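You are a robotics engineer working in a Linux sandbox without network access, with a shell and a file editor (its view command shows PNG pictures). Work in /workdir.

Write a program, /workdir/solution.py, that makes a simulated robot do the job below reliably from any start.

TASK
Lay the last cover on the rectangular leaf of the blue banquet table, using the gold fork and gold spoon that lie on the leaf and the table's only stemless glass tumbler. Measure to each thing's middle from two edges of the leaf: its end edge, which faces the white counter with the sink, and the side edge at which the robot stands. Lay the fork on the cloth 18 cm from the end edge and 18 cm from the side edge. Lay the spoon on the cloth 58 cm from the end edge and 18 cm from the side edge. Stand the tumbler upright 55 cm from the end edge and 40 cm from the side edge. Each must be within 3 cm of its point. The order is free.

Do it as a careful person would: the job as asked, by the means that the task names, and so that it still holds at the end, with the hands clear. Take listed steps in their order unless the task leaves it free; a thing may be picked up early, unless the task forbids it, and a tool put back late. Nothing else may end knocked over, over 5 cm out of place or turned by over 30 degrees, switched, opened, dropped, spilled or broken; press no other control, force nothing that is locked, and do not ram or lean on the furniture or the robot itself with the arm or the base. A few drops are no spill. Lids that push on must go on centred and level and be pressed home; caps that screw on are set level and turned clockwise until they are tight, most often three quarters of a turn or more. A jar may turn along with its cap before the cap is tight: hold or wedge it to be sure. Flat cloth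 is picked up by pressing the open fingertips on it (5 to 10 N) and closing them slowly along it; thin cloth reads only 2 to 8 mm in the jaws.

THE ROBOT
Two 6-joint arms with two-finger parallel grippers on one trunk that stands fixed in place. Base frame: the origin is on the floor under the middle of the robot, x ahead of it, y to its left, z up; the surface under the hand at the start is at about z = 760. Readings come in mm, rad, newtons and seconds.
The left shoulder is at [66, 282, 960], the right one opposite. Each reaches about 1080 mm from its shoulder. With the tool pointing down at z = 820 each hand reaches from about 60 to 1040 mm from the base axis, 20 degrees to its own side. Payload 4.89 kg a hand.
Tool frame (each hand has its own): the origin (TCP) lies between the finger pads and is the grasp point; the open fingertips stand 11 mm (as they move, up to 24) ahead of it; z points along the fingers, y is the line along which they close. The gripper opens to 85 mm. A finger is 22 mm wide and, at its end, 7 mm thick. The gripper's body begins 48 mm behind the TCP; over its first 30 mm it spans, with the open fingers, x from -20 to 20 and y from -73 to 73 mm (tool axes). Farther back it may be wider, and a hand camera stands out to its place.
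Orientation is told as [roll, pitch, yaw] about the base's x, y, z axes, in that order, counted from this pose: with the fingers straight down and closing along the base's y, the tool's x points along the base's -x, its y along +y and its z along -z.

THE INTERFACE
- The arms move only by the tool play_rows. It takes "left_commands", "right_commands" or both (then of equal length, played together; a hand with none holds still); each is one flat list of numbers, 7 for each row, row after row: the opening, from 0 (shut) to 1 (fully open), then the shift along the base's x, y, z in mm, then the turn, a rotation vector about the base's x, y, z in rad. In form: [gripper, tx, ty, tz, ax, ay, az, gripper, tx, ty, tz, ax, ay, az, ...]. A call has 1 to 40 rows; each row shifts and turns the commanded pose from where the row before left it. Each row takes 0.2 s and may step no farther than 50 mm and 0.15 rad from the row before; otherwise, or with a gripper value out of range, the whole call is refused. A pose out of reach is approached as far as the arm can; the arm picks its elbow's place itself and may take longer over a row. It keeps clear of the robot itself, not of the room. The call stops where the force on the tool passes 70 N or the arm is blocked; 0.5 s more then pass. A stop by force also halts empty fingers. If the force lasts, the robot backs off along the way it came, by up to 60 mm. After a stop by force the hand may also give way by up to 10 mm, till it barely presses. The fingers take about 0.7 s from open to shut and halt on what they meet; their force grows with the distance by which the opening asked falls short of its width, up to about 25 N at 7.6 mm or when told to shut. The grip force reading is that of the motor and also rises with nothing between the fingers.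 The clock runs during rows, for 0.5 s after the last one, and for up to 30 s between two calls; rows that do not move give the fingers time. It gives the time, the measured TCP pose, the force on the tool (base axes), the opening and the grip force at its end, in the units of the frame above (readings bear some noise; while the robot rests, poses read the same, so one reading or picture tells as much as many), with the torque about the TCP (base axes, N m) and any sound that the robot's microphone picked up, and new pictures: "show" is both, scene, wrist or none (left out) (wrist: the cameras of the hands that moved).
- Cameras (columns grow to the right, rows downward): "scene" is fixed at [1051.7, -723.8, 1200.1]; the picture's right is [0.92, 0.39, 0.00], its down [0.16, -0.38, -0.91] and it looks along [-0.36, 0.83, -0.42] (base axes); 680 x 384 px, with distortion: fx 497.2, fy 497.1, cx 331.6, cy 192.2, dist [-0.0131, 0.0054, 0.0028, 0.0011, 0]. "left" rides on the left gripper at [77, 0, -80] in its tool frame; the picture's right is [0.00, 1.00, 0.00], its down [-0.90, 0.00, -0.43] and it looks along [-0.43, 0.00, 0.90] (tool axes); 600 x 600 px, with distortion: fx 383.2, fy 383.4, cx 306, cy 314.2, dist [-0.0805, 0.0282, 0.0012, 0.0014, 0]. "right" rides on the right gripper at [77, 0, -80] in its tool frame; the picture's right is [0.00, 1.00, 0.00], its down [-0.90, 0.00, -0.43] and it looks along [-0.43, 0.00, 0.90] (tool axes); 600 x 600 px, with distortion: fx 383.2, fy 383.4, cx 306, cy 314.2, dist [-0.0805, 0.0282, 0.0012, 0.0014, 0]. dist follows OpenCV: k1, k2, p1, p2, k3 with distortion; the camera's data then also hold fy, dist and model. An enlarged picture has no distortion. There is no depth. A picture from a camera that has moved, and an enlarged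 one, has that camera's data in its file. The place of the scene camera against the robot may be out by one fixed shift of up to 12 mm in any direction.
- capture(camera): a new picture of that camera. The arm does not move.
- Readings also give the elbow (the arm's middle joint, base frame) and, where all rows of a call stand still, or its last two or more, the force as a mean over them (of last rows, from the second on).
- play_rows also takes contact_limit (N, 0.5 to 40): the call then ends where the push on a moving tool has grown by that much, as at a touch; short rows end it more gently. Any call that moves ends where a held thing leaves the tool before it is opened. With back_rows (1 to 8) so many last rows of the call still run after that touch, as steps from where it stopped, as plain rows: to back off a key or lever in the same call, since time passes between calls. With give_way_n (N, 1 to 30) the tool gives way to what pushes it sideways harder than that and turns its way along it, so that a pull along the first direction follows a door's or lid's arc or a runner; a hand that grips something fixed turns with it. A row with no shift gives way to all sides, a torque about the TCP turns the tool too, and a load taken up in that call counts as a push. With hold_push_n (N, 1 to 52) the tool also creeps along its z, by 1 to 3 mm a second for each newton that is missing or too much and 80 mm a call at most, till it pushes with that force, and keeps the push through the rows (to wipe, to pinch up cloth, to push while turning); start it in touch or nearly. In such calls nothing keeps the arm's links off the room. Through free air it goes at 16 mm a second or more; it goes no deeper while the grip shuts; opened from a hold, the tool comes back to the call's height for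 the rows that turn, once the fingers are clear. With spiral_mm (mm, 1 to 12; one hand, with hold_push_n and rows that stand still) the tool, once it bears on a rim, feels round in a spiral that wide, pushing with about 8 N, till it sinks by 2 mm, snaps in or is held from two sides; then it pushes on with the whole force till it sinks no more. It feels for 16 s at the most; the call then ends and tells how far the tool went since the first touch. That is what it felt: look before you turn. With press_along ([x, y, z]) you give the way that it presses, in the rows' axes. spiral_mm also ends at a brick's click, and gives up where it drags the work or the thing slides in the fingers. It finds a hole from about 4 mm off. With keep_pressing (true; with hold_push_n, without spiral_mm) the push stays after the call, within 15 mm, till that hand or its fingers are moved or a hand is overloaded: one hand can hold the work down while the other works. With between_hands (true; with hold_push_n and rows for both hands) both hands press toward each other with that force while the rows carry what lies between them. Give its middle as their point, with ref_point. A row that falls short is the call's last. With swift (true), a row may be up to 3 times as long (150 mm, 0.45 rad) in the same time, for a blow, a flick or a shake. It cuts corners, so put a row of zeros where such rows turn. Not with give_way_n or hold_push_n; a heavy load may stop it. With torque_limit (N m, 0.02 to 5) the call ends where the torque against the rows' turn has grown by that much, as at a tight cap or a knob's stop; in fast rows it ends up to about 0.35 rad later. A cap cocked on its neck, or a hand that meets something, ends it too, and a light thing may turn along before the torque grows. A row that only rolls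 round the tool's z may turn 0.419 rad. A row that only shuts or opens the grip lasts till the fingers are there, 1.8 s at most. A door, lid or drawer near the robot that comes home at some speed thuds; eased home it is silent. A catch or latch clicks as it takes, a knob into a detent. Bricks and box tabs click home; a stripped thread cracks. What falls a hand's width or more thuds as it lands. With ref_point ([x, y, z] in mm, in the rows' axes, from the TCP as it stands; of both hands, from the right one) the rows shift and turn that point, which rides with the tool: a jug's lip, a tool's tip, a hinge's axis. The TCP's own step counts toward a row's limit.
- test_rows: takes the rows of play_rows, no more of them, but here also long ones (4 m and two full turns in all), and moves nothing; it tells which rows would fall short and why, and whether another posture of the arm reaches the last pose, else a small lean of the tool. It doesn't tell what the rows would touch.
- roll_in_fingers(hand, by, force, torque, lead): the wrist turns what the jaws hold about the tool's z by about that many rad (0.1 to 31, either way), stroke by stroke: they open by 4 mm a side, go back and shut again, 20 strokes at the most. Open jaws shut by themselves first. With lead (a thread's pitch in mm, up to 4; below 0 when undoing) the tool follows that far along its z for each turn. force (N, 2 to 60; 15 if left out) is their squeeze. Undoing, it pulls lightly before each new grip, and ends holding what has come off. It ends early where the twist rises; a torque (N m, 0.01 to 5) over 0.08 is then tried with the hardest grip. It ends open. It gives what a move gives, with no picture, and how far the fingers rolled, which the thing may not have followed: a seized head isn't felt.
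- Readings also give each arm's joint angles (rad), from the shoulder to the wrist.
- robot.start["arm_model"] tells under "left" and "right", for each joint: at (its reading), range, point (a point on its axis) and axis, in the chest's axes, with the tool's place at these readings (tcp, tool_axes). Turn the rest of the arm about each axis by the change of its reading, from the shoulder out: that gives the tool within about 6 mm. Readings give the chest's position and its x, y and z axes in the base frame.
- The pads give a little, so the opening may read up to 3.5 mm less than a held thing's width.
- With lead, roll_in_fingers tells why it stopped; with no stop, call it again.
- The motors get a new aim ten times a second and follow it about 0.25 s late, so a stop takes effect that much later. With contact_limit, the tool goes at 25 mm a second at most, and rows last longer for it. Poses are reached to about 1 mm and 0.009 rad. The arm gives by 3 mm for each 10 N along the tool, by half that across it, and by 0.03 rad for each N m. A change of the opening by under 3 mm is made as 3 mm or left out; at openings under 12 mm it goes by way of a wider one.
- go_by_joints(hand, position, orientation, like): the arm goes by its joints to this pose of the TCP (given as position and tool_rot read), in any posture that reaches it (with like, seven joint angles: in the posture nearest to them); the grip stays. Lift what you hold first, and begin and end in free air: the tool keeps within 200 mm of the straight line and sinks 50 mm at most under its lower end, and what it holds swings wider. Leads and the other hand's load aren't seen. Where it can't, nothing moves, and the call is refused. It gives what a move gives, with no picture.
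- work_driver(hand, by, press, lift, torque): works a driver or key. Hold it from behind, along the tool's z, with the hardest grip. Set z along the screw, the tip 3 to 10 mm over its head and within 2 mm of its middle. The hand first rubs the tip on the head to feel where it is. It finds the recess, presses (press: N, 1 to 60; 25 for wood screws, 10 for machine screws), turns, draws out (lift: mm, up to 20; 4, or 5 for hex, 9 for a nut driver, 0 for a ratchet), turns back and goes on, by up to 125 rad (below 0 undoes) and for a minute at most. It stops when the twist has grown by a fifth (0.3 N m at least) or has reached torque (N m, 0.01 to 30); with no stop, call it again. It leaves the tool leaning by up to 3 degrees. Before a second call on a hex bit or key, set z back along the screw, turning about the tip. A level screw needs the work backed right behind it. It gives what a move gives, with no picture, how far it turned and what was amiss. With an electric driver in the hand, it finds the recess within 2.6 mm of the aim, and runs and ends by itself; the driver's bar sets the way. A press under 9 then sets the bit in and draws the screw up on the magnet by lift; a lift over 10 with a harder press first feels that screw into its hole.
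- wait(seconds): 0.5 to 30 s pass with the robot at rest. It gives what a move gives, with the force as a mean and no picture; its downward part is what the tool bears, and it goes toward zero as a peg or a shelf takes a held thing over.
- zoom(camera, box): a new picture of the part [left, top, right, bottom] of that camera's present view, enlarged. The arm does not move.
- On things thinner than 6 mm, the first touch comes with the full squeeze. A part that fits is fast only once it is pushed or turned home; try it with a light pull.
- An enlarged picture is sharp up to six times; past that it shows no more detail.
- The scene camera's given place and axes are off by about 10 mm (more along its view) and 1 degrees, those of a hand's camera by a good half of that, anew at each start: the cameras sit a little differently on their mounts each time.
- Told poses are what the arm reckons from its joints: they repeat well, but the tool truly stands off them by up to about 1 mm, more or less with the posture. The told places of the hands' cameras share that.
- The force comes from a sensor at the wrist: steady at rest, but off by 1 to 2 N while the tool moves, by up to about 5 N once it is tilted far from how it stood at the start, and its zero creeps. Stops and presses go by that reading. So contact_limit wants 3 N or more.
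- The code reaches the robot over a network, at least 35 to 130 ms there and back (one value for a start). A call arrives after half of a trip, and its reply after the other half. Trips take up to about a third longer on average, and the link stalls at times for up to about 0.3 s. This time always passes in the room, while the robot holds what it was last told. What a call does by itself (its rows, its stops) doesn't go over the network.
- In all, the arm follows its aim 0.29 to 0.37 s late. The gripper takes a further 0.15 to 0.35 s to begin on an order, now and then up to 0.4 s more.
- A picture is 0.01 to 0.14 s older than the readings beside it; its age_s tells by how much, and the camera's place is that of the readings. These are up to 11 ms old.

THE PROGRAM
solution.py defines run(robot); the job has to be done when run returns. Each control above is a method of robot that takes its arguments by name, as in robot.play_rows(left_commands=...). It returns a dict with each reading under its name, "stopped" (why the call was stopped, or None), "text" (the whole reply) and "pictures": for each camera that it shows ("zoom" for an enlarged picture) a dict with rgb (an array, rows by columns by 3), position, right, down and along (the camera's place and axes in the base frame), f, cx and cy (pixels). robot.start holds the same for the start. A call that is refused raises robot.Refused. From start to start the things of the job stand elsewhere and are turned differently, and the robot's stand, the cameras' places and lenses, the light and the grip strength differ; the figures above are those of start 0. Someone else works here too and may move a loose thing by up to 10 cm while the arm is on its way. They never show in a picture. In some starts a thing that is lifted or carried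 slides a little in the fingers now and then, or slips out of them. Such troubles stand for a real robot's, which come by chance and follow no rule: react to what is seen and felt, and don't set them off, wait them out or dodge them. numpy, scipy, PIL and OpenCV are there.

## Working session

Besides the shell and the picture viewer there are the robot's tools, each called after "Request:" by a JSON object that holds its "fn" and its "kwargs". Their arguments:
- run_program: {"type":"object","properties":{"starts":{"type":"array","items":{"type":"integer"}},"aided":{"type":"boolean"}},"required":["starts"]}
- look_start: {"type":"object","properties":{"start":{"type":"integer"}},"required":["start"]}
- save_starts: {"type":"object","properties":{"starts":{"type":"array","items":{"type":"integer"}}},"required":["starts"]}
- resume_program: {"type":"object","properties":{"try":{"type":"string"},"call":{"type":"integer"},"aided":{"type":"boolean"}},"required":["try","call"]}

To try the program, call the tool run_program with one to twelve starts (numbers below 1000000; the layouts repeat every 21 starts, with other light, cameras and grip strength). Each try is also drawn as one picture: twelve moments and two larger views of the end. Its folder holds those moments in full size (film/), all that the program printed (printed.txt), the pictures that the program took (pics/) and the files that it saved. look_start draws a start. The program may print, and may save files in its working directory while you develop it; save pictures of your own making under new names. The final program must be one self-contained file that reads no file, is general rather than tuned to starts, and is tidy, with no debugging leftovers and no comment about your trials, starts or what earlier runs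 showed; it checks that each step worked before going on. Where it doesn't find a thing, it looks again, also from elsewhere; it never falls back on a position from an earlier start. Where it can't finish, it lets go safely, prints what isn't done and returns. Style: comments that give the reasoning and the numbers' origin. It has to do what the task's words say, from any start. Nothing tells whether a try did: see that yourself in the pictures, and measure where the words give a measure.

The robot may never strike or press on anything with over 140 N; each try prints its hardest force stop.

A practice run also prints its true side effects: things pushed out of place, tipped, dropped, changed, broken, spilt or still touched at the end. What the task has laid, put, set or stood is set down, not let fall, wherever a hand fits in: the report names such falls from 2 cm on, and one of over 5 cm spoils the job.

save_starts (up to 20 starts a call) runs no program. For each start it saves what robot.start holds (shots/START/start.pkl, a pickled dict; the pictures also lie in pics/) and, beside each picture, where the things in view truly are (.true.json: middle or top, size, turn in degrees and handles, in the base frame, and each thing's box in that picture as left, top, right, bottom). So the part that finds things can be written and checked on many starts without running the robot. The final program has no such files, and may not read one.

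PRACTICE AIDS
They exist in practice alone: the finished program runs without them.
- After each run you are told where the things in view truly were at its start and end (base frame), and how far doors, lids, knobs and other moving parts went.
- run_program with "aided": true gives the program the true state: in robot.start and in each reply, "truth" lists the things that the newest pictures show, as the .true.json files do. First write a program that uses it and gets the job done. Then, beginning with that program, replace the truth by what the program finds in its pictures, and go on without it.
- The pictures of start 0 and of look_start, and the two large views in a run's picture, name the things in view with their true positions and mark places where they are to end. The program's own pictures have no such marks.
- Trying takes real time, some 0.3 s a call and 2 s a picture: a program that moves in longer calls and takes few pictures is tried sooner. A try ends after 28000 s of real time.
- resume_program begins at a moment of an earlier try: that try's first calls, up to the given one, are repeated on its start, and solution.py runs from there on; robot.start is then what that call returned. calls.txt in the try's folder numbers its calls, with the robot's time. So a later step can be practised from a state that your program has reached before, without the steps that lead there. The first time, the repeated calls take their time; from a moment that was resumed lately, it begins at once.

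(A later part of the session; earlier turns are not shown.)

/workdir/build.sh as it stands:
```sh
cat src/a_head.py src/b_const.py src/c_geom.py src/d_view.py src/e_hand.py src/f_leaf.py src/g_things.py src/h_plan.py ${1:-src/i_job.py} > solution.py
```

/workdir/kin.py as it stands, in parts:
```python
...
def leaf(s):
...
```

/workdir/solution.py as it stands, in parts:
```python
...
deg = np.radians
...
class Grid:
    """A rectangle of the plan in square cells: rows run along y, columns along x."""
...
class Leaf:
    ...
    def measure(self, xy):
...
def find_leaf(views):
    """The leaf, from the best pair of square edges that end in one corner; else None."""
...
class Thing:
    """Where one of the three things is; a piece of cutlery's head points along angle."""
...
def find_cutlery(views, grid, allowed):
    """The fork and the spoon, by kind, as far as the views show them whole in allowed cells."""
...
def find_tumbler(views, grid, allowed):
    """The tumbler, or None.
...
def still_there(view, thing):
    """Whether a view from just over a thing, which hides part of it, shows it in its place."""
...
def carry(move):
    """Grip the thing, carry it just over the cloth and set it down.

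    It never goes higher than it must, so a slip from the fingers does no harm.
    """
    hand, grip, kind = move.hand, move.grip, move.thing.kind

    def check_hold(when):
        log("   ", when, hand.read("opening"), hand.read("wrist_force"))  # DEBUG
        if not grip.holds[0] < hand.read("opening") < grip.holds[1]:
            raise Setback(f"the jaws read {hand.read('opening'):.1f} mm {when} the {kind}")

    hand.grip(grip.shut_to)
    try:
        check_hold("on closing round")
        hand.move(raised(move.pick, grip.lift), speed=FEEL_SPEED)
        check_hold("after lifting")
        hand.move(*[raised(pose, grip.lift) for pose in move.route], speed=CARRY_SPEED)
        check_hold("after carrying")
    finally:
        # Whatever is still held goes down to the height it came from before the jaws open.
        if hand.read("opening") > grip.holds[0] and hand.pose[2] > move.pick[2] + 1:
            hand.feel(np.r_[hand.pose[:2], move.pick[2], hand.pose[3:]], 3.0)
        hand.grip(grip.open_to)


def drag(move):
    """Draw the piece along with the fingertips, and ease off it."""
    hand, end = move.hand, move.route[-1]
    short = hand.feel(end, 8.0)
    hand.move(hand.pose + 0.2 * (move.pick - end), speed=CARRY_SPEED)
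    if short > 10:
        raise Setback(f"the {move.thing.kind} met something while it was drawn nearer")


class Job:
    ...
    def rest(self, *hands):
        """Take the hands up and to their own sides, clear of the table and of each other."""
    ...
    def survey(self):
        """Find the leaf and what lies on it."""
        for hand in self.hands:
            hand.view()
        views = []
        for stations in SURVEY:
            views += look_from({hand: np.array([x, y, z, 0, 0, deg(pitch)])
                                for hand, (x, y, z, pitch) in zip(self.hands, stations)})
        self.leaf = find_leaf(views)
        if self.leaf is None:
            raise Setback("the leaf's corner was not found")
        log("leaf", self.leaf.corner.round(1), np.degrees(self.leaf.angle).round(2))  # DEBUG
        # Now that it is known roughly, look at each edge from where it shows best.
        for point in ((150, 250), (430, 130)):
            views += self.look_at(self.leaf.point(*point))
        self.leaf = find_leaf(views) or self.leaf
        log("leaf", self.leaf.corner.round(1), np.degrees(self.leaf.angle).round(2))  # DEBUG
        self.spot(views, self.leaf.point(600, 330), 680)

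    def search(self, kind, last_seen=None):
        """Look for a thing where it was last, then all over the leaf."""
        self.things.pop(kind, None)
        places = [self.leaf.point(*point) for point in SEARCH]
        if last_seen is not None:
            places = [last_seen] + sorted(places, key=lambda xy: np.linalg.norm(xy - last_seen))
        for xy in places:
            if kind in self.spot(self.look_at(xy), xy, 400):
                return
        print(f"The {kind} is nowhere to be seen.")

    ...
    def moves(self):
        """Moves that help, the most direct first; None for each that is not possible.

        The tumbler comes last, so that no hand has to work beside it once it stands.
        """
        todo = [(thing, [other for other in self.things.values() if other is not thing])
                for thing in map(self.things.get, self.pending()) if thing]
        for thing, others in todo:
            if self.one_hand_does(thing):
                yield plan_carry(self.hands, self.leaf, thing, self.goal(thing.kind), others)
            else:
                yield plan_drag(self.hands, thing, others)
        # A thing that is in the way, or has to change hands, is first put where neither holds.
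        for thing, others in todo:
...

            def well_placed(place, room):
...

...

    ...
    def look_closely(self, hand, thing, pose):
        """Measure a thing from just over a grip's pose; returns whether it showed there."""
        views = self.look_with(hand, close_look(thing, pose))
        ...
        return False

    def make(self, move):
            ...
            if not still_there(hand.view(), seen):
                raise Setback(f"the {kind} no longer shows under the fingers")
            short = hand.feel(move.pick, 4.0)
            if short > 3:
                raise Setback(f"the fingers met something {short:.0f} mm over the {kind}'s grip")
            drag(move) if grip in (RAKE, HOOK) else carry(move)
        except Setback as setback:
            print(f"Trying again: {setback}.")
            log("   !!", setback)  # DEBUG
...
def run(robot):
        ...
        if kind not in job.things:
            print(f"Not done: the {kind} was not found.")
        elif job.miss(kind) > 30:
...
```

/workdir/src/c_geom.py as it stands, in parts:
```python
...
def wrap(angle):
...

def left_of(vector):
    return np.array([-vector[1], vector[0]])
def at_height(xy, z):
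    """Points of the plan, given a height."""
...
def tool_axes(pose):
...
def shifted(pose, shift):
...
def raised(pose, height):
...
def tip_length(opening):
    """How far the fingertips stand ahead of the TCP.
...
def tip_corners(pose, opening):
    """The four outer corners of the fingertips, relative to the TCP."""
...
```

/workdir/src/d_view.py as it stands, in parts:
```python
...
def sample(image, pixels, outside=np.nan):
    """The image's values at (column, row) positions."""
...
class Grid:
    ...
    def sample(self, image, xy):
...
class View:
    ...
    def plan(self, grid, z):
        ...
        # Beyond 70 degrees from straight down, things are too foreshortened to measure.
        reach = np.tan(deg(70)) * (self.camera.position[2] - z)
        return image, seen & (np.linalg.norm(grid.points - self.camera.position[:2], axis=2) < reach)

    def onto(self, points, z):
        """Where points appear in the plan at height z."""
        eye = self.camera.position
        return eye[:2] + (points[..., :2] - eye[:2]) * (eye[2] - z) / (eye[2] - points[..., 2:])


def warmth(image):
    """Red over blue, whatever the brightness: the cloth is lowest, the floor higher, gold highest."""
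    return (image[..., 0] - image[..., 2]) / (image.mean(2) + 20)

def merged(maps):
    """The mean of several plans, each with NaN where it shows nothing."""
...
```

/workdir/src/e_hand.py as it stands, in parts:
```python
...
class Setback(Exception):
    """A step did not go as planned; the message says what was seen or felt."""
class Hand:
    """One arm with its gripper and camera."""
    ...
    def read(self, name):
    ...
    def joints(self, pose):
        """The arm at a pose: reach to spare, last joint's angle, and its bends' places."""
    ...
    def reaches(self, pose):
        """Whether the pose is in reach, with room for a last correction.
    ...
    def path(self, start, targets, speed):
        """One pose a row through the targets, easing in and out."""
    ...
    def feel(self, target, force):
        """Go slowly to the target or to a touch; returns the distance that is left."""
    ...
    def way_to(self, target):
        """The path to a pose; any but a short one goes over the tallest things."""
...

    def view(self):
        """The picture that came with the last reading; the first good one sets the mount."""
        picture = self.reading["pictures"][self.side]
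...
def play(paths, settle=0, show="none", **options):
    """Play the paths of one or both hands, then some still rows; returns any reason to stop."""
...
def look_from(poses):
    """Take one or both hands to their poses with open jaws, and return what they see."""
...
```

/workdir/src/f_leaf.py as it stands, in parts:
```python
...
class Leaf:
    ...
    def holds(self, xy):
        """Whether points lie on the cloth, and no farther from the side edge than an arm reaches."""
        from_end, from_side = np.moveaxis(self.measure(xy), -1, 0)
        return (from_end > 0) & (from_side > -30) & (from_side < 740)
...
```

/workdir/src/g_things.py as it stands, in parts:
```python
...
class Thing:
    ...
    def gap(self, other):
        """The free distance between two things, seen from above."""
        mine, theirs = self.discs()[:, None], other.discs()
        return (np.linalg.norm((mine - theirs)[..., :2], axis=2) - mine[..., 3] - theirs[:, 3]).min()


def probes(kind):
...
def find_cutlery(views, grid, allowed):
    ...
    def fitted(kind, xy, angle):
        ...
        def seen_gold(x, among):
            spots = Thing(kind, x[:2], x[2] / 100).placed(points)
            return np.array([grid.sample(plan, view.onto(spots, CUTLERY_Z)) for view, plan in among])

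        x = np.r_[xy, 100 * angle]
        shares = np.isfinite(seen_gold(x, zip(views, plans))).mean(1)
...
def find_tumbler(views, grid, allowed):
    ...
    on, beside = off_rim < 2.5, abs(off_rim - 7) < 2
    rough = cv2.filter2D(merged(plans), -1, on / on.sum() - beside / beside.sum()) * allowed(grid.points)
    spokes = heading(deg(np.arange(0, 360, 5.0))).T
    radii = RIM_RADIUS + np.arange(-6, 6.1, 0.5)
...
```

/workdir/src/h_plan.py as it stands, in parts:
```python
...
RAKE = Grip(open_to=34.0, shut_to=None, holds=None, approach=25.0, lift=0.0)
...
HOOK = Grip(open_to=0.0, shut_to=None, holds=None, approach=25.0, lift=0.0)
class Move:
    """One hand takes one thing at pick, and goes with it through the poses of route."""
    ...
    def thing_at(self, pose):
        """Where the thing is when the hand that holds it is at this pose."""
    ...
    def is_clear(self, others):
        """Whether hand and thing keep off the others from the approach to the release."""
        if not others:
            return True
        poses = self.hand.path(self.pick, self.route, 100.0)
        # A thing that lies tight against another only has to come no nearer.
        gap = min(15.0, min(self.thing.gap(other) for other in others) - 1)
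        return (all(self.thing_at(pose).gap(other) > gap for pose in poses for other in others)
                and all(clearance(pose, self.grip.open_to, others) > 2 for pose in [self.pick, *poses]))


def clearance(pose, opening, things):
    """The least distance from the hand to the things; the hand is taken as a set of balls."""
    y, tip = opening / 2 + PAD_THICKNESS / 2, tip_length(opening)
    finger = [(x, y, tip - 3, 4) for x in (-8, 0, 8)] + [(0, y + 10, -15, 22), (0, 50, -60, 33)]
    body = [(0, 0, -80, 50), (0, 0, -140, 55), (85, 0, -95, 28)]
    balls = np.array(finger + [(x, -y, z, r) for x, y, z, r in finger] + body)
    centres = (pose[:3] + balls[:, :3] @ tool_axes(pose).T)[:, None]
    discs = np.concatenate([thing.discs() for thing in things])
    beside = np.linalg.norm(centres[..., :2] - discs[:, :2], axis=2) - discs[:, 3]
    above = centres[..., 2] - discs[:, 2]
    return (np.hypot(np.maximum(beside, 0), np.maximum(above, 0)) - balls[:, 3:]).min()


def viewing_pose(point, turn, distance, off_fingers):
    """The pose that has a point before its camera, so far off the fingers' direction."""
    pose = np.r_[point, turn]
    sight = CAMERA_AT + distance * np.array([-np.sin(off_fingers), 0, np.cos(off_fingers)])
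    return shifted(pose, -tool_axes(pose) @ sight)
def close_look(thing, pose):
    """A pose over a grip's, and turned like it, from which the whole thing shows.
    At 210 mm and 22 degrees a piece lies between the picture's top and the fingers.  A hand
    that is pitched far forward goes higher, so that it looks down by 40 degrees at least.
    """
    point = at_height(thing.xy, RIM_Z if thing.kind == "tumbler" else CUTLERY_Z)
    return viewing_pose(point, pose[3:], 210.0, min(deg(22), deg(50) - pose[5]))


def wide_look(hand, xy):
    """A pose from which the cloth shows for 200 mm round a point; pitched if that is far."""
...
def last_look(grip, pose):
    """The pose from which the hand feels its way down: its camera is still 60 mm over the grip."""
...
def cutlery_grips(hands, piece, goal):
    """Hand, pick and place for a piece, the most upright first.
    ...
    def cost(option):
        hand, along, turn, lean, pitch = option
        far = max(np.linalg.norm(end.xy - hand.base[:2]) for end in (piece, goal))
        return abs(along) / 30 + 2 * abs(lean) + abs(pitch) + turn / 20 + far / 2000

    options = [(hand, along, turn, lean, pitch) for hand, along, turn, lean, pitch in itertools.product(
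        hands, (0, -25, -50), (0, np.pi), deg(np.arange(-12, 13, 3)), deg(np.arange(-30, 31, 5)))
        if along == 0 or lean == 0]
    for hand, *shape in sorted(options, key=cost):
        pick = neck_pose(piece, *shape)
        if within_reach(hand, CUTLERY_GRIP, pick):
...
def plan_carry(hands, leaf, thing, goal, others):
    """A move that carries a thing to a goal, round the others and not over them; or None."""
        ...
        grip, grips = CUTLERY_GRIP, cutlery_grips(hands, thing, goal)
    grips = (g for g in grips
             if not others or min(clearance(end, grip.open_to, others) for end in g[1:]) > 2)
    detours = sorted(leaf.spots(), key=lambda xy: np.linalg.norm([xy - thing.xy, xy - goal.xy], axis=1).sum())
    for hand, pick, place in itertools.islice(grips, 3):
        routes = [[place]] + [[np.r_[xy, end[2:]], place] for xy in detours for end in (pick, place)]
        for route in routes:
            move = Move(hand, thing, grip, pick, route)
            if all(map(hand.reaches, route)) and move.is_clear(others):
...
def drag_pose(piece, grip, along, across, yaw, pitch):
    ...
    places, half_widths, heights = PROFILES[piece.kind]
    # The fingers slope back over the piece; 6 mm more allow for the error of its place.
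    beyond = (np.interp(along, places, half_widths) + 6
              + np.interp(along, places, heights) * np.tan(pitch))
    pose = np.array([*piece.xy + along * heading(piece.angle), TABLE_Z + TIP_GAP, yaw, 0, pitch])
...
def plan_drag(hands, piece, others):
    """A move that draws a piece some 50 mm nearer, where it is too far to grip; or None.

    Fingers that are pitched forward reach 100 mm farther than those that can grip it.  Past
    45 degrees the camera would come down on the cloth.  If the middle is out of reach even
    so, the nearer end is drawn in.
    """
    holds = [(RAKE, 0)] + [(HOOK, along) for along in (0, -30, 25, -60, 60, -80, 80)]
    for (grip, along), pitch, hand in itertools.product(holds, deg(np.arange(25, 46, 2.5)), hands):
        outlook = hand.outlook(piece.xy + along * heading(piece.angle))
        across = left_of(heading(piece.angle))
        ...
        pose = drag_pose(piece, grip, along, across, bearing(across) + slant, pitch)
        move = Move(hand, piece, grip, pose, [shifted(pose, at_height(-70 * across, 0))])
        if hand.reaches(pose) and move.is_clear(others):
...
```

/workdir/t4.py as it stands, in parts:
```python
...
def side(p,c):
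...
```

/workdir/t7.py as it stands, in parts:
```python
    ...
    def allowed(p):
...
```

View /workdir/tmp/m.png

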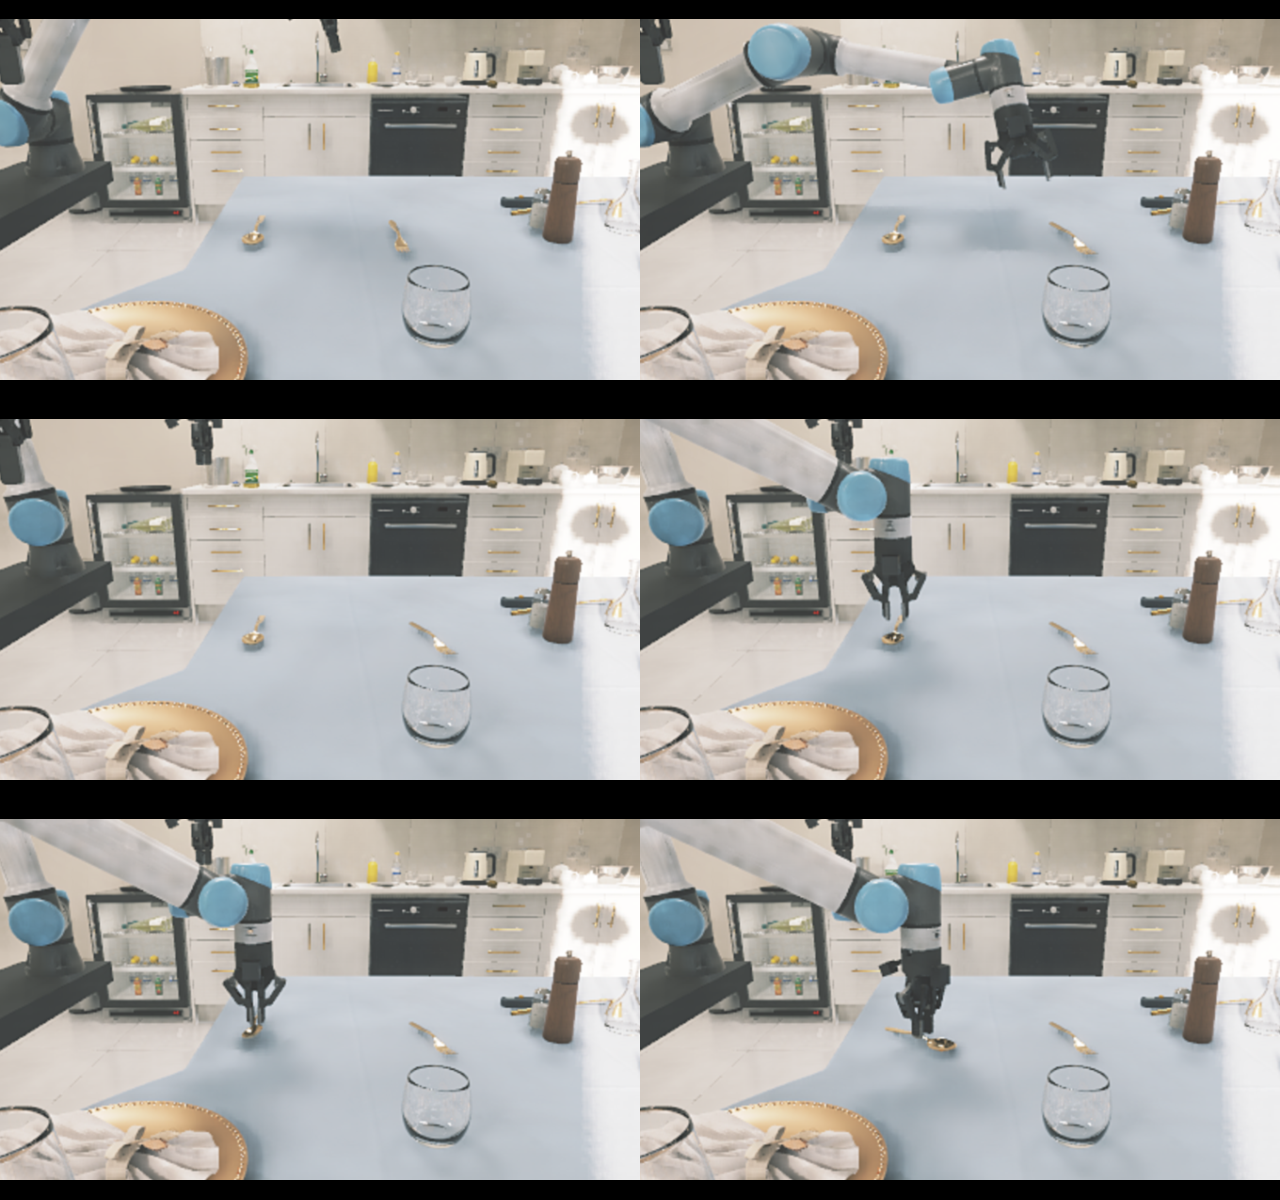

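```bash
cd /workdir && cp -r src tmp/src_v3 && python3 - <<'EOF'
import re
def sub(path, old, new):
    s=open(path).read()
    assert s.count(old)==1,(path,old,s.count(old))
    open(path,'w').write(s.replace(old,new))

P='src/h_plan.py'
sub(P,'''        poses = self.hand.path(self.pick, self.route, 100.0)
        # A thing that lies tight against another only has to come no nearer.
        gap = min(15.0, min(self.thing.gap(other) for other in others) - 1)
        return (all(self.thing_at(pose).gap(other) > gap for pose in poses for other in others)
                and all(clearance(pose, self.grip.open_to, others) > 2 for pose in [self.pick, *poses]))
''','''        poses = self.hand.path(self.pick, self.route, 100.0)  # one pose every 20 mm
        # 15 mm allow for a piece that turns in the jaws; a thing that lies tight against
        # another only has to come no nearer.
        gap = min(15.0, min(self.thing.gap(other) for other in others) - 1)
        return (all(self.thing_at(pose).gap(other) > gap for pose in poses for other in others)
                and all(keeps_off(self.hand, self.grip, pose, others)
                        for pose in [self.pick, *poses]))
''')
sub(P,'''def clearance(pose, opening, things):
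    """The least distance from the hand to the things; the hand is taken as a set of balls."""
    y, tip = opening / 2 + PAD_THICKNESS / 2, tip_length(opening)
    finger = [(x, y, tip - 3, 4) for x in (-8, 0, 8)] + [(0, y + 10, -15, 22), (0, 50, -60, 33)]
    body = [(0, 0, -80, 50), (0, 0, -140, 55), (85, 0, -95, 28)]
    balls = np.array(finger + [(x, -y, z, r) for x, y, z, r in finger] + body)
    centres = (pose[:3] + balls[:, :3] @ tool_axes(pose).T)[:, None]
    discs = np.concatenate([thing.discs() for thing in things])
    beside = np.linalg.norm(centres[..., :2] - discs[:, :2], axis=2) - discs[:, 3]
    above = centres[..., 2] - discs[:, 2]
    return (np.hypot(np.maximum(beside, 0), np.maximum(above, 0)) - balls[:, 3:]).min()
''','''def keeps_off(hand, grip, pose, things):
    """Whether the hand at a pose stays 2 mm, the error of a close look, off the things.

    Fingers, body and camera are taken as balls (x, y, z, radius in the tool frame) that cover
    the stated sizes.  The wrist's housings stand out 70 mm from its bends.
    """
    if not things:
        return True
    y, tip = grip.open_to / 2 + PAD_THICKNESS / 2, tip_length(grip.open_to)
    finger = [(x, y, tip - 3, 4) for x in (-8, 0, 8)] + [(0, y + 10, -15, 22), (0, 50, -60, 33)]
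    body = [(0, 0, -80, 50), (0, 0, -140, 55), (82, 0, -90, 22)]
    balls = np.array(finger + [(x, -y, z, r) for x, y, z, r in finger] + body)
    centres = np.r_[pose[:3] + balls[:, :3] @ tool_axes(pose).T, hand.joints(pose)[2]][:, None]
    radii = np.r_[balls[:, 3], 70, 70, 70][:, None]
    discs = np.concatenate([thing.discs() for thing in things])
    beside = np.linalg.norm(centres[..., :2] - discs[:, :2], axis=2) - discs[:, 3]
    above = centres[..., 2] - discs[:, 2]
    return (np.hypot(np.maximum(beside, 0), np.maximum(above, 0)) - radii).min() > 2
''')
sub(P,'''        """Whether hand and thing keep off the others from the approach to the release."""
''','''        """Whether hand and thing keep off the others from the grip to the release."""
''')
sub(P,'''    grips = (g for g in grips
             if not others or min(clearance(end, grip.open_to, others) for end in g[1:]) > 2)
    detours = sorted(leaf.spots(), key=lambda xy: np.linalg.norm([xy - thing.xy, xy - goal.xy], axis=1).sum())
    for hand, pick, place in itertools.islice(grips, 3):
        routes = [[place]] + [[np.r_[xy, end[2:]], place] for xy in detours for end in (pick, place)]
        for route in routes:
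''','''    grips = ((hand, *ends) for hand, *ends in grips
             if all(keeps_off(hand, grip, end, others) for end in ends))
    spots = sorted(leaf.spots(), key=lambda xy: distance(xy, thing.xy) + distance(xy, goal.xy))
    for hand, pick, place in itertools.islice(grips, 3):
        # Straight, else by way of one spot, with the turn made after it or before it.
        detours = [[np.r_[xy, end[2:]], place] for xy in spots for end in (pick, place)]
        for route in [[place], *detours]:
''')
sub(P,'''    """A move that draws a piece some 50 mm nearer, where it is too far to grip; or None.

    Fingers that are pitched forward reach 100 mm farther than those that can grip it.  Past
    45 degrees the camera would come down on the cloth.  If the middle is out of reach even
    so, the nearer end is drawn in.
    """
    holds = [(RAKE, 0)] + [(HOOK, along) for along in (0, -30, 25, -60, 60, -80, 80)]
    for (grip, along), pitch, hand in itertools.product(holds, deg(np.arange(25, 46, 2.5)), hands):
''','''    """A move that draws a piece nearer, where it is too far to grip; or None.

    Fingers that are pitched forward reach 100 mm farther than those that can grip it.  Past
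    50 degrees the camera would come down on the cloth.  If the middle is out of reach even
    so, the nearer end is drawn in.  The stroke is shortened where something is in its way.
    """
    holds = [(RAKE, 0)] + [(HOOK, along) for along in (0, -30, 25, -60, 60, -80, 80, -90, 90)]
    pitches = deg(np.arange(25, 51, 2.5))
    for stroke, (grip, along), pitch, hand in itertools.product((70, 40), holds, pitches, hands):
''')
sub(P,'at_height(-70 * across, 0)','at_height(-stroke * across, 0)')
sub(P,'''    # The fingers slope back over the piece; 6 mm more allow for the error of its place.
    beyond = (np.interp(along, places, half_widths) + 6
''','''    # The fingers slope back over the piece; 5 mm more allow for the error of its place.
    beyond = (np.interp(along, places, half_widths) + 5
''')
sub(P,'''        far = max(np.linalg.norm(end.xy - hand.base[:2]) for end in (piece, goal))
''','''        far = max(distance(end.xy, hand.base) for end in (piece, goal))
''')
sub(P,'''    options = [(hand, along, turn, lean, pitch) for hand, along, turn, lean, pitch in itertools.product(
        hands, (0, -25, -50), (0, np.pi), deg(np.arange(-12, 13, 3)), deg(np.arange(-30, 31, 5)))
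        if along == 0 or lean == 0]
    for hand, *shape in sorted(options, key=cost):
''','''    holds = [(0, lean) for lean in deg(np.arange(-12, 13, 3))] + [(-25, 0), (-50, 0)]
    options = [(hand, along, turn, lean, pitch) for hand in hands for along, lean in holds
               for turn in (0, np.pi) for pitch in deg(np.arange(-30, 31, 5))]
    for hand, *shape in sorted(options, key=cost):
''')
sub('src/c_geom.py','''def left_of(vector):''','''def distance(a, b):
    """Between two points, seen from above."""
    return np.hypot(a[0] - b[0], a[1] - b[1])


def left_of(vector):''')
EOF
cat > src/i_job.py <<'EOF'


# ======================================================================================
# The job
# ======================================================================================

def log(*a): print(*a, file=open("log.txt", "a"))  # DEBUG
def carry(move):
    """Grip the thing, carry it just over the cloth and set it down.

    It never goes higher than it must, so a slip from the fingers does no harm.
    """
    hand, grip, kind = move.hand, move.grip, move.thing.kind

    def check_hold(when):
        log("   ", when, hand.read("opening"), hand.read("wrist_force"))  # DEBUG
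        if not grip.holds[0] < hand.read("opening") < grip.holds[1]:
            raise Setback(f"the jaws read {hand.read('opening'):.1f} mm {when} the {kind}")

    hand.grip(grip.shut_to)
    try:
        check_hold("on closing round")
        hand.move(raised(move.pick, grip.lift), speed=FEEL_SPEED)
        check_hold("after lifting")
        hand.move(*[raised(pose, grip.lift) for pose in move.route], speed=CARRY_SPEED)
        check_hold("after carrying")
    finally:
        # Whatever is still held goes down to the height it came from before the jaws open,
        # or to a touch if it has slid.  3 N is the least that the wrist tells from noise.
        if hand.read("opening") > grip.holds[0] and hand.pose[2] > move.pick[2] + 1:
            hand.feel(np.r_[hand.pose[:2], move.pick[2], hand.pose[3:]], 3.0)
        hand.grip(grip.open_to)


def drag(move):
    """Draw the piece along with the fingertips, and ease off it."""
    hand, end = move.hand, move.route[-1]
    # A piece slides at well under 1 N, so 8 N means that something else is in the way.
    short = hand.feel(end, 8.0)
    hand.move(hand.pose + 0.2 * (move.pick - end), speed=CARRY_SPEED)
    if short > 10:
        raise Setback(f"the {move.thing.kind} met something while it was drawn nearer")


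class Job:
    def __init__(self, robot):
        self.hands = [Hand(robot, "left"), Hand(robot, "right")]
        self.leaf = None
        self.things = {}  # by kind, as last seen

    # ---- Looking ----

    def look_with(self, hand, pose):
        """The view from a pose; the other hand gets out of the way first."""
        for other in self.hands:
            if other is not hand:
                other.rest()
        return look_from({hand: pose})

    def look_at(self, xy):
        hand = min(self.hands, key=lambda hand: distance(xy, hand.base))
        return self.look_with(hand, wide_look(hand, xy))

    def spot(self, views, middle, radius, wanted=None):
        """Note the things that the views show round a point; returns whether wanted is one."""
        grid = Grid(middle - radius, middle + radius, 1.5)
        found = find_cutlery(views, grid, self.leaf.holds)
        tumbler = find_tumbler(views, grid, self.leaf.holds)
        if tumbler:
            found["tumbler"] = tumbler
        log("  saw", {k: (self.leaf.measure(t.xy).round(1).tolist(), round(np.degrees(wrap(t.angle - self.leaf.angle))), round(float(t.score), 2)) for k, t in found.items()})  # DEBUG
        noted = []
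        for kind, thing in found.items():
            # Nothing is moved by much more than 100 mm, so a find farther off is something
            # else.  A thing at the picture's border is measured less well than before, so
            # its place is changed only if it has clearly moved.
            least = 0 if kind == wanted else 10
            if kind not in self.things or least <= distance(self.things[kind].xy, thing.xy) < 160:
                self.things[kind] = thing
                noted.append(kind)
        return wanted in noted

    def survey(self):
        """Find the leaf and what lies on it."""
        for hand in self.hands:
            hand.view()
        views = []
        for shift in SURVEY_SHIFTS:
            for stations in SURVEY:
                views += look_from({hand: shifted(np.array([x, y, z, 0, 0, deg(pitch)]), shift)
                                    for hand, (x, y, z, pitch) in zip(self.hands, stations)})
            self.leaf = find_leaf(views)
            if self.leaf:
                break
        else:
            raise Setback("the leaf's corner was not found")
        log("leaf", self.leaf.corner.round(1), np.degrees(self.leaf.angle).round(2))  # DEBUG
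        # Now that it is known roughly, look at each edge from over the cloth beside it.
        for point in ((150, 250), (430, 130)):
            views += self.look_at(self.leaf.point(*point))
        self.leaf = find_leaf(views) or self.leaf
        log("leaf", self.leaf.corner.round(1), np.degrees(self.leaf.angle).round(2))  # DEBUG
        self.spot(views, self.leaf.point(600, 330), 680)

    def search(self, kind, last_seen=None):
        """Look for a thing where it was last, then all over the leaf."""
        self.things.pop(kind, None)
        places = [self.leaf.point(*point) for point in SEARCH]
        if last_seen is not None:
            places = [last_seen] + sorted(places, key=lambda xy: distance(xy, last_seen))
        if not any(self.spot(self.look_at(xy), xy, 400, kind) for xy in places):
            print(f"The {kind} is nowhere to be seen.")

    def inspect(self):
        """Measure each thing once more from above."""
        for kind in list(self.things):
            self.search(kind, self.things[kind].xy)

    def look_closely(self, hand, thing, pose):
        """Measure a thing from just over a grip's pose; returns whether it showed there."""
        if self.spot(self.look_with(hand, close_look(thing, pose)), thing.xy, 260, thing.kind):
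            return True
        self.search(thing.kind, thing.xy)
        return False

    # ---- Deciding ----

    def goal(self, kind):
        """As in any cover, the cutlery lies square to the side edge, its handles toward it."""
        return Thing(kind, self.leaf.point(*GOALS[kind]), self.leaf.angle + np.pi / 2)

    def miss(self, kind):
        return distance(self.things[kind].xy, self.goal(kind).xy)

    def is_laid(self, kind):
        if kind not in self.things:
            return False
        askew = abs(np.sin(self.things[kind].angle - self.goal(kind).angle)) > np.sin(ACCEPTED_TURN)
        return self.miss(kind) < ACCEPTED_MISS and (kind == "tumbler" or not askew)

    def pending(self):
        return [kind for kind in GOALS if not self.is_laid(kind)]

    def one_hand_does(self, thing):
        """Whether one hand can both grip the thing and lay it; the tumbler takes any pitch."""
        return thing.kind == "tumbler" or any(
            cutlery_grips(self.hands, thing, self.goal(thing.kind)))

    def moves(self):
        """Moves that help, the most direct first; None for each that is not possible.

        The tumbler comes last, so that no hand has to work beside it once it stands.
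        """
        todo = [(thing, [other for other in self.things.values() if other is not thing])
                for thing in map(self.things.get, self.pending()) if thing]
        for thing, others in todo:
            if self.one_hand_does(thing):
                yield plan_carry(self.hands, self.leaf, thing, self.goal(thing.kind), others)
            else:
                yield plan_drag(self.hands, thing, others)
        # A thing that is in the way, or has to change hands, is first put where neither holds.
        # It gets more room there than it needs, so that it is not put aside twice.
        for thing, others in todo:
            taken = others + [self.goal(other.kind) for other in others]

            def well_placed(place, room):
                return all(place.gap(other) > room for other in taken) and self.one_hand_does(place)

            if not well_placed(thing, 30):
                for xy in sorted(self.leaf.spots(), key=lambda xy: distance(xy, thing.xy)):
                    aside = Thing(thing.kind, xy, thing.angle)
                    if well_placed(aside, 40):
                        yield plan_carry(self.hands, self.leaf, thing, aside, others)

    # ---- Doing ----

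    def make(self, move):
        """Make a move, unless a close look shows that it has to be planned afresh."""
        hand, kind, grip = move.hand, move.thing.kind, move.grip
        log(kind, hand.side, "hook" if grip is HOOK else "rake" if grip is RAKE else "", np.r_[move.pick[:3], np.degrees(move.pick[3:])].round().tolist(), len(move.route), round(hand.reading["time"]))  # DEBUG
        if not self.look_closely(hand, move.thing, move.pick):
            return
        seen, others = self.things[kind], [t for t in self.things.values() if t.kind != kind]
        shift, turn = seen.xy - move.thing.xy, wrap(seen.angle - move.thing.angle)
        move = Move(hand, seen, grip, move.pick + [*shift, 0, turn, 0, 0], move.route)
        if np.hypot(*shift) > LAST_CORRECTION or abs(turn) > deg(5) or not move.is_clear(others):
            return

        hand.opening = grip.open_to
        hand.move(last_look(grip, move.pick), speed=FREE_SPEED / 2, settle=1, show="wrist")
        try:
            if not still_there(hand.view(), seen):
                raise Setback(f"the {kind} no longer shows under the fingers")
            short = hand.feel(move.pick, 4.0)
            if short > 3:
                raise Setback(f"the fingers met something {short:.0f} mm over the {kind}'s grip")
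            if grip in (RAKE, HOOK):
                drag(move)
            else:
                carry(move)
        except Setback as setback:
            print(f"Trying again: {setback}.")
            log("   !!", setback)  # DEBUG
        # Straight up off the thing, then see where it has come to lie.
        end = hand.pose
        self.things.pop(kind)
        hand.move(raised(end, grip.approach + 10), speed=CARRY_SPEED)
        self.look_closely(hand, move.thing_at(end), end)

    def step(self):
        """Do the next thing; returns True once a fresh look shows the whole cover laid."""
        if self.leaf is None:
            self.survey()
        for kind in GOALS:
            if kind not in self.things:
                self.search(kind)
        move = next(filter(None, self.moves()), None)
        if move:
            self.make(move)
            return False
        # With nothing left to do, or nothing that can be done, check what that rests on.
        stuck = self.pending()
        self.inspect()
        if stuck and self.pending():
            raise Setback(f"there is no safe move for the {' or the '.join(stuck)}")
        return not self.pending()

    def report(self):
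        for kind in GOALS:
            if kind not in self.things:
                print(f"Not done: the {kind} was not found.")
            elif self.miss(kind) > TOLERANCE:
                print(f"Not done: the {kind} is {self.miss(kind):.0f} mm from its point.")


def run(robot):
    job = Job(robot)
    setbacks = 0
    for _ in range(MAX_STEPS):
        try:
            if job.step():
                break
        except (Setback, robot.Refused) as setback:
            print(f"Setback: {setback}.")
            log("!!!!", setback)  # DEBUG
            setbacks += 1
            if setbacks == MAX_SETBACKS:
                break
    # No step ends with a thing in the jaws, so the hands can go straight up and away.
    for hand in job.hands:
        try:
            hand.rest()
        except (Setback, robot.Refused) as setback:
            print(f"Not done: the {hand.side} hand is not at rest: {setback}.")
    job.report()
EOF
python3 - <<'EOF'
def sub(path, old, new):
    s=open(path).read()
    assert s.count(old)==1,(path,old,s.count(old))
    open(path,'w').write(s.replace(old,new))
sub('/workdir/src/e_hand.py','''    def view(self):
''','''    def rest(self):
        """Go up and to the arm's own side, clear of the table and of the other arm."""
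        stopped = play({self: self.way_to(np.array([500.0, 450 * self.outward, 1100, 0, 0, 0]))})
        if stopped:
            raise Setback(f"the {self.side} hand was stopped: {stopped}")

    def view(self):
''')
EOF
cat > src/b_const.py <<'EOF'

# ---- The job, as the task gives it ----
TABLE_Z = 760.0
# From the end edge and from the side edge.
GOALS = {"fork": (180.0, 180.0), "spoon": (580.0, 180.0), "tumbler": (550.0, 400.0)}
TOLERANCE = 30.0
# A thing is laid again well inside the tolerance, which leaves over half of it for the
# errors of the leaf's edges and of the cameras.
ACCEPTED_MISS, ACCEPTED_TURN = 12.0, deg(15)
# Three moves and a last look do the job; the rest is for slips and for things that are moved.
MAX_STEPS, MAX_SETBACKS = 30, 3

# ---- The hand, from the robot's description ----
FINGERS_DOWN = np.diag([-1.0, 1.0, -1.0])  # tool axes at zero roll, pitch and yaw
MAX_OPENING = 85.0
PAD_HALF_WIDTH = 11.0
PAD_THICKNESS = 7.0
PAD_LENGTH = 37.5  # measured in the hand's pictures
CAMERA_AT = np.array([77.0, 0.0, -80.0])
ROW_TIME, MAX_ROWS = 0.2, 40
ROW_TURN = 0.14  # just under the limit of 0.15 rad

# ---- The table, measured in pictures from above ----
# Both edges run straight for this far from the corner; farther on the side edge meets the
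# table's round part.
EDGE_SPAN = 600
# The hanging cloth stands out from the leaf by this much, at its end and at its side.
CLOTH_OVERHANG = (3.0, 17.0)
# Up to these distances from the end edge and the side edge nothing tall stands on the table.
# Beyond them are the next cover's stemmed glasses, of 205 mm, and the mill and the jug.
FREE_PART = np.array([1145.0, 795.0])
TALL_Z = TABLE_Z + 205

# ---- The things, measured in close pictures ----
# Along a piece from its middle toward its head: the place, half its width, its height.
PROFILES = {
    "fork": ((-100, -90, -75, -45, -15, 0, 18, 30, 43, 55, 100),
             (2, 6, 7, 6, 4.3, 3, 3, 7, 12, 12.5, 12),
             (2, 3, 5, 8, 12, 13, 11, 8, 4, 2, 11)),
    "spoon": ((-100, -90, -75, -45, -15, 0, 20, 33, 45, 63, 80, 92, 100),
              (2, 6, 7, 6, 4.3, 3, 3, 6, 17, 21.5, 19, 12, 2),
              (2, 3, 5, 9, 14, 15, 13, 11, 12, 13, 14, 15, 16)),
}
CUTLERY_Z = TABLE_Z + 8  # half the height of a piece
RIM_Z, RIM_RADIUS, TUMBLER_RADIUS = TABLE_Z + 84, 36.5, 43.5

# ---- Moving ----
# In mm a second: the longest rows allowed; so slow that a thing that slips stays where it
# lands; and the most that the robot allows when it feels for a touch.
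FREE_SPEED, CARRY_SPEED, FEEL_SPEED = 240.0, 70.0, 25.0
TRAVEL_Z = TALL_Z + 55  # the fingertips, 24 mm at most, then pass 30 mm over everything
WRIST_ROOM = 190.0  # the wrist's housings, and 120 mm for a glass that has been moved
TIP_GAP = 2.0  # between fingertips and cloth: twice the error of a pose
LAST_CORRECTION = 6.0  # a plan is kept if a close look moves its grip by less than this

# ---- Looking ----
# Stations (x, y, z, pitch in degrees) of the left and the right hand, which together show all
# that is in reach.  The first look back, so that edges near the robot face away from them.
SURVEY = (((570, 60, 1095, -25), (570, -380, 1095, -25)),
          ((725, 300, 1095, -25), (725, -150, 1095, -25)),
          ((730, 260, 1130, 0), (730, -220, 1130, 0)),
          ((850, 260, 1130, 15), (850, -300, 1130, 15)))
# If they do not show the corner, they are gone through again from higher up and further aside.
SURVEY_SHIFTS = ((0, 0, 0), (-50, 80, 60), (-50, -80, 60))
# Points from the end edge and the side edge whose surroundings cover the leaf.
SEARCH = ((250, 120), (600, 120), (900, 280), (900, 560), (600, 450), (250, 450))
EOF
sh build.sh && grep -n "ROW_SHIFT\|CAMERA_PITCH\|clearance" solution.py; awk 'length>100 && !/DEBUG/ {print FILENAME": "FNR": "length}' src/[a-i]*.py; python3 -m pyflakes solution.py; python3 t9.py
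```

```text
src/d_view.py: 158: 101
src/d_view.py: 167: 102
src/f_leaf.py: 25: 101
src/g_things.py: 30: 101
src/g_things.py: 85: 101
src/g_things.py: 126: 105
0 0.3s fl1 y-90>0 l9 p15 c438 | sr1 y-90>0 l0 p0 c224 | tr1 y8>20 l0 p25 c110
1 0.3s flR1 y0>0 l0 p38 c390 | fl1 y-90>0 l12 p0 c431 | sr1 y-90>0 l0 p0 c225 | tr1 y10>22 l0 p30 c118
2 0.6s flR1 y0>0 l0 p35 c388 | fl2 y-90>0 l12 p10 c434 | sl1 y-90>0 l0 p0 c232 | tr1 y-10>20 l0 p25 c134
3 0.3s fl1 y-90>0 l12 p30 c467 | sr1 y-90>0 l0 p0 c224 | tr1 y-56>20 l0 p25 c144
4 0.2s fl2 y-90>0 l0 p0 c234 | sl1 y-90>0 l0 p0 c232 | tr1 y-53>25 l0 p35 c107
5 0.2s fl1 y-90>0 l0 p5 c407 | sr1 y-90>0 l0 p0 c224 | tr1 y-16>22 l0 p30 c92
6 0.2s fl1 y-90>0 l0 p0 c472 | sr1 y-90>0 l0 p0 c214 | tr1 y-18>25 l0 p35 c121
7 0.7s sl2 y0>90 l-6 p0 c243 | fr1 y0>90 l0 p0 c412 | tl1 y12>-12 l0 p45 c43
8 0.2s fl1 y-90>0 l12 p0 c409 | sr1 y-90>0 l0 p0 c220 | tr1 y-1>25 l0 p35 c134
9 0.1s fl1 y-90>0 l0 p0 c497 | sr1 y-90>0 l0 p0 c154 | tr1 y-27>22 l0 p30 c109
10 0.2s fl1 y-90>0 l0 p0 c377 | sr1 y-90>0 l0 p0 c226 | tr1 y-35>25 l0 p35 c116
11 0.2s fl1 y-90>0 l0 p0 c487 | sr1 y-90>0 l0 p0 c197 | tr1 y-52>25 l0 p35 c112
12 0.3s fl1 y-90>0 l12 p25 c409 | sr1 y-90>0 l0 p0 c225 | tr1 y-11>22 l0 p30 c138
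13 0.2s fl1 y0>90 l0 p0 c363 | sl1 y0>90 l-6 p0 c243 | tl1 y36>-12 l0 p40 c114
14 0.2s fl2 y-90>0 l0 p0 c213 | sr1 y-90>0 l0 p0 c224 | tr1 y-56>20 l0 p25 c151
15 0.2s fl1 y-90>0 l0 p0 c508 | sr1 y-90>0 l0 p0 c225 | tr1 y-4>22 l0 p30 c73
16 0.8s frR1 y0>0 l0 p25 c183 | fl2 y-90>0 l9 p30 c351 | sl1 y-90>0 l0 p0 c232 | tr1 y-5>22 l0 p35 c126
17 0.2s fl1 y-90>0 l0 p0 c412 | sl1 y-90>0 l3 p10 c218 | tr1 y-54>25 l0 p35 c84
18 0.2s fl1 y-90>0 l3 p0 c455 | sr1 y-90>0 l0 p0 c225 | tr1 y-5>22 l0 p30 c103
19 0.2s fl1 y-90>0 l0 p0 c469 | sr1 y-90>0 l0 p0 c223 | tr1 y-43>20 l0 p25 c112
20 0.2s fl1 y-90>0 l0 p0 c331 | sl1 y-90>0 l0 p0 c232 | tr1 y-15>25 l0 p45 c94
python3.13: No module named pyflakes
```

```bash
cd /workdir && python3 - <<'EOF'
def sub(path, old, new):
    s=open(path).read()
    assert s.count(old)==1,(path,old,s.count(old))
    open(path,'w').write(s.replace(old,new))
sub('src/h_plan.py','''    that is pitched far forward goes higher, so that it looks down by 40 degrees at least.
    """
    point = at_height(thing.xy, RIM_Z if thing.kind == "tumbler" else CUTLERY_Z)
    return viewing_pose(point, pose[3:], 210.0, min(deg(22), deg(50) - pose[5]))
''','''    that is pitched far forward goes higher, so that it looks down by 40 degrees at least.
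    The open fingers stay over the tumbler's height, wherever that stands.
    """
    point = at_height(thing.xy, RIM_Z if thing.kind == "tumbler" else CUTLERY_Z)
    pose = viewing_pose(point, pose[3:], 210.0, min(deg(22), deg(50) - pose[5]))
    return raised(pose, max(RIM_Z + 15 - pose[2] - tip_corners(pose, MAX_OPENING)[:, 2].min(), 0))
''')
sub('src/h_plan.py','''def viewing_pose(point, turn, distance, off_fingers):
    """The pose that has a point before its camera, so far off the fingers' direction."""
    pose = np.r_[point, turn]
    sight = CAMERA_AT + distance * np.array''','''def viewing_pose(point, turn, away, off_fingers):
    """The pose that has a point so far from its camera, at an angle to the fingers' direction."""
    pose = np.r_[point, turn]
    sight = CAMERA_AT + away * np.array''')
sub('src/d_view.py','''        reach = np.tan(deg(70)) * (self.camera.position[2] - z)
        return image, seen & (np.linalg.norm(grid.points - self.camera.position[:2], axis=2) < reach)
''','''        eye = self.camera.position
        near = np.linalg.norm(grid.points - eye[:2], axis=2) < np.tan(deg(70)) * (eye[2] - z)
        return image, seen & near
''')
sub('src/d_view.py','''    """Red over blue, whatever the brightness: the cloth is lowest, the floor higher, gold highest."""
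''','''    """Red over blue, whatever the brightness: least for the cloth, then the floor, then gold."""
''')
sub('src/f_leaf.py','''        """Whether points lie on the cloth, and no farther from the side edge than an arm reaches."""
''','''        """Whether points lie on the leaf's cloth; the table's other cutlery lies beyond it."""
''')
sub('src/g_things.py','''        mine, theirs = self.discs()[:, None], other.discs()
        return (np.linalg.norm((mine - theirs)[..., :2], axis=2) - mine[..., 3] - theirs[:, 3]).min()
''','''        mine, theirs = self.discs()[:, None], other.discs()
        apart = np.linalg.norm((mine - theirs)[..., :2], axis=2)
        return (apart - mine[..., 3] - theirs[:, 3]).min()
''')
sub('src/g_things.py','''            return np.array([grid.sample(plan, view.onto(spots, CUTLERY_Z)) for view, plan in among])
''','''            return np.array([grid.sample(plan, view.onto(spots, CUTLERY_Z))
                             for view, plan in among])
''')
sub('src/g_things.py','''    rough = cv2.filter2D(merged(plans), -1, on / on.sum() - beside / beside.sum()) * allowed(grid.points)
''','''    ring = on / on.sum() - beside / beside.sum()
    rough = cv2.filter2D(merged(plans), -1, ring) * allowed(grid.points)
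''')
EOF
sh build.sh; awk 'length>100 && !/DEBUG/ {print FILENAME": "FNR": "length}' src/[a-i]*.py; time python3 t11.py fork '[1,2,3,12,16]' 16
```

```text
1 fork [1162.  244.] 1116 -10 2.9s sr1 c225 | tr1 c118 | STUCK ['fork']
1 fork [1122.  274.] 1072 -2 2.7s sr1 c225 | tr1 c118 | STUCK ['fork']
1 fork [1130.  189.] 1094 10 2.7s sr1 c225 | tr1 c118 | STUCK ['fork']
1 fork [1147.  210.] 1107 7 2.7s sr1 c225 | tr1 c118 | STUCK ['fork']
2 fork [1081.   19.] 1096 5 0.7s flH1 c388 | flH1 c390 | flH1 c398 | fl2 c412 | sl1 c232 | tr1 c134
2 fork [1056.  -12.] 1076 -2 0.9s frH1 c103 | frH1 c153 | sl2 c232 | flR1 c401 | fl1 c413 | tr1 c134
16 fork [1056.  -77.] 1053 -14 2.1s frH1 c82 | frH1 c151 | frR1 c165 | sl1 c232 | fr1 c163 | fl1 c443 | tr1 c126
16 fork [1013. -151.] 990 13 6.5s frR1 c142 | sl2 c232 | tr1 c126 | STUCK ['fork']
16 fork [1051. -124.] 1034 5 2.6s frR1 c110 | frR1 c167 | sl1 c232 | fr2 c162 | fl1 c505 | tr1 c126
16 fork [1063.  -95.] 1054 -14 0.9s frH1 c92 | frH1 c137 | frR1 c172 | fl2 c362 | sl1 c232 | tr1 c126
75 5
real	0m49.876s
user	0m49.877s
sys	0m0.123s
```

Request:
{"fn": "run_program", "kwargs": {"starts": [117,107]}}

```text
start 117: the program ran to its end; ended at 171 s after 66 calls; force stops 0; side effects: none; picture: runs/016_start117/film.png
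truly, at the start (base frame, mm): dinner fork middle [971.0, 3.0, 767.0], turned -90.0 degrees; square table leaf top [1200.0, 160.0, 760.0], turned -90.0 degrees; soup spoon middle [684.0, 37.0, 768.0], turned -90.0 degrees; water glass middle [965.0, -351.0, 802.0], turned 135.0 degrees; napkin ring middle [630.0, -456.0, 801.0], turned 79.0 degrees; napkin middle [506.0, -422.0, 769.0], its own corners [[611.0, -553.0, 773.0], [646.0, -360.0, 772.0], [393.0, -322.0, 665.0], [373.0, -440.0, 686.0]], 39% lying open; charger plate middle [582.0, -447.0, 769.0], turned -90.0 degrees
truly, at the end (base frame, mm): dinner fork middle [775.0, 335.0, 767.0], turned -1.0 degrees; square table leaf top [1200.0, 160.0, 760.0], turned -90.0 degrees; soup spoon middle [778.0, -66.0, 768.0], turned 0.0 degrees; water glass middle [997.0, -38.0, 802.0], turned 166.0 degrees; napkin ring middle [630.0, -456.0, 801.0], turned 79.0 degrees; napkin middle [506.0, -422.0, 769.0], its own corners [[611.0, -553.0, 773.0], [646.0, -360.0, 772.0], [393.0, -322.0, 665.0], [373.0, -440.0, 686.0]], 39% lying open; wine glass middle [630.0, -672.0, 862.0], turned -90.0 degrees; charger plate middle [582.0, -447.0, 769.0], turned -90.0 degrees
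truly, parts that move: gas slider slides from 0 (shut) to 9 (open) mm: 0 at the start, 0 to 0 on the way, 0 at the end; igniter key slides from 0 (shut) to 5 (open) mm: -0 at the start, -0 to -0 on the way, -0 at the end
Trying again: the fork no longer shows under the fingers.
Trying again: the right hand was stopped: stopped in row 19 (right hand): the held thing left the tool; the commanded pose is now the measured one.

start 107: the program ran to its end; ended at 147 s after 55 calls; force stops 0; side effects: none; picture: runs/016_start107/film.png
truly, at the start (base frame, mm): dinner fork middle [992.0, 14.0, 767.0], turned -90.0 degrees; soup spoon middle [886.0, 56.0, 768.0], turned -90.0 degrees; water glass middle [954.0, -416.0, 802.0], turned -36.0 degrees; napkin ring middle [630.0, -506.0, 801.0], turned 79.0 degrees; charger plate middle [582.0, -497.0, 769.0], turned -90.0 degrees; napkin middle [506.0, -472.0, 769.0], its own corners [[611.0, -603.0, 773.0], [646.0, -410.0, 772.0], [393.0, -372.0, 665.0], [373.0, -490.0, 686.0]], 39% lying open
truly, at the end (base frame, mm): dinner fork middle [775.0, 285.0, 767.0], turned 0.0 degrees; square table leaf top [1200.0, 110.0, 760.0], turned -90.0 degrees; soup spoon middle [777.0, -115.0, 768.0], turned 0.0 degrees; water glass middle [997.0, -85.0, 802.0], turned -7.0 degrees; napkin ring middle [630.0, -506.0, 801.0], turned 79.0 degrees; napkin middle [506.0, -472.0, 769.0], its own corners [[611.0, -603.0, 773.0], [646.0, -410.0, 772.0], [393.0, -372.0, 665.0], [373.0, -490.0, 686.0]], 39% lying open; charger plate middle [582.0, -497.0, 769.0], turned -90.0 degrees; wine glass middle [630.0, -722.0, 862.0], turned -90.0 degrees
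truly, parts that move: gas slider slides from 0 (shut) to 9 (open) mm: 0 at the start, 0 to 0 on the way, 0 at the end; igniter key slides from 0 (shut) to 5 (open) mm: -0 at the start, -0 to -0 on the way, -0 at the end
Trying again: the fork no longer shows under the fingers.
```

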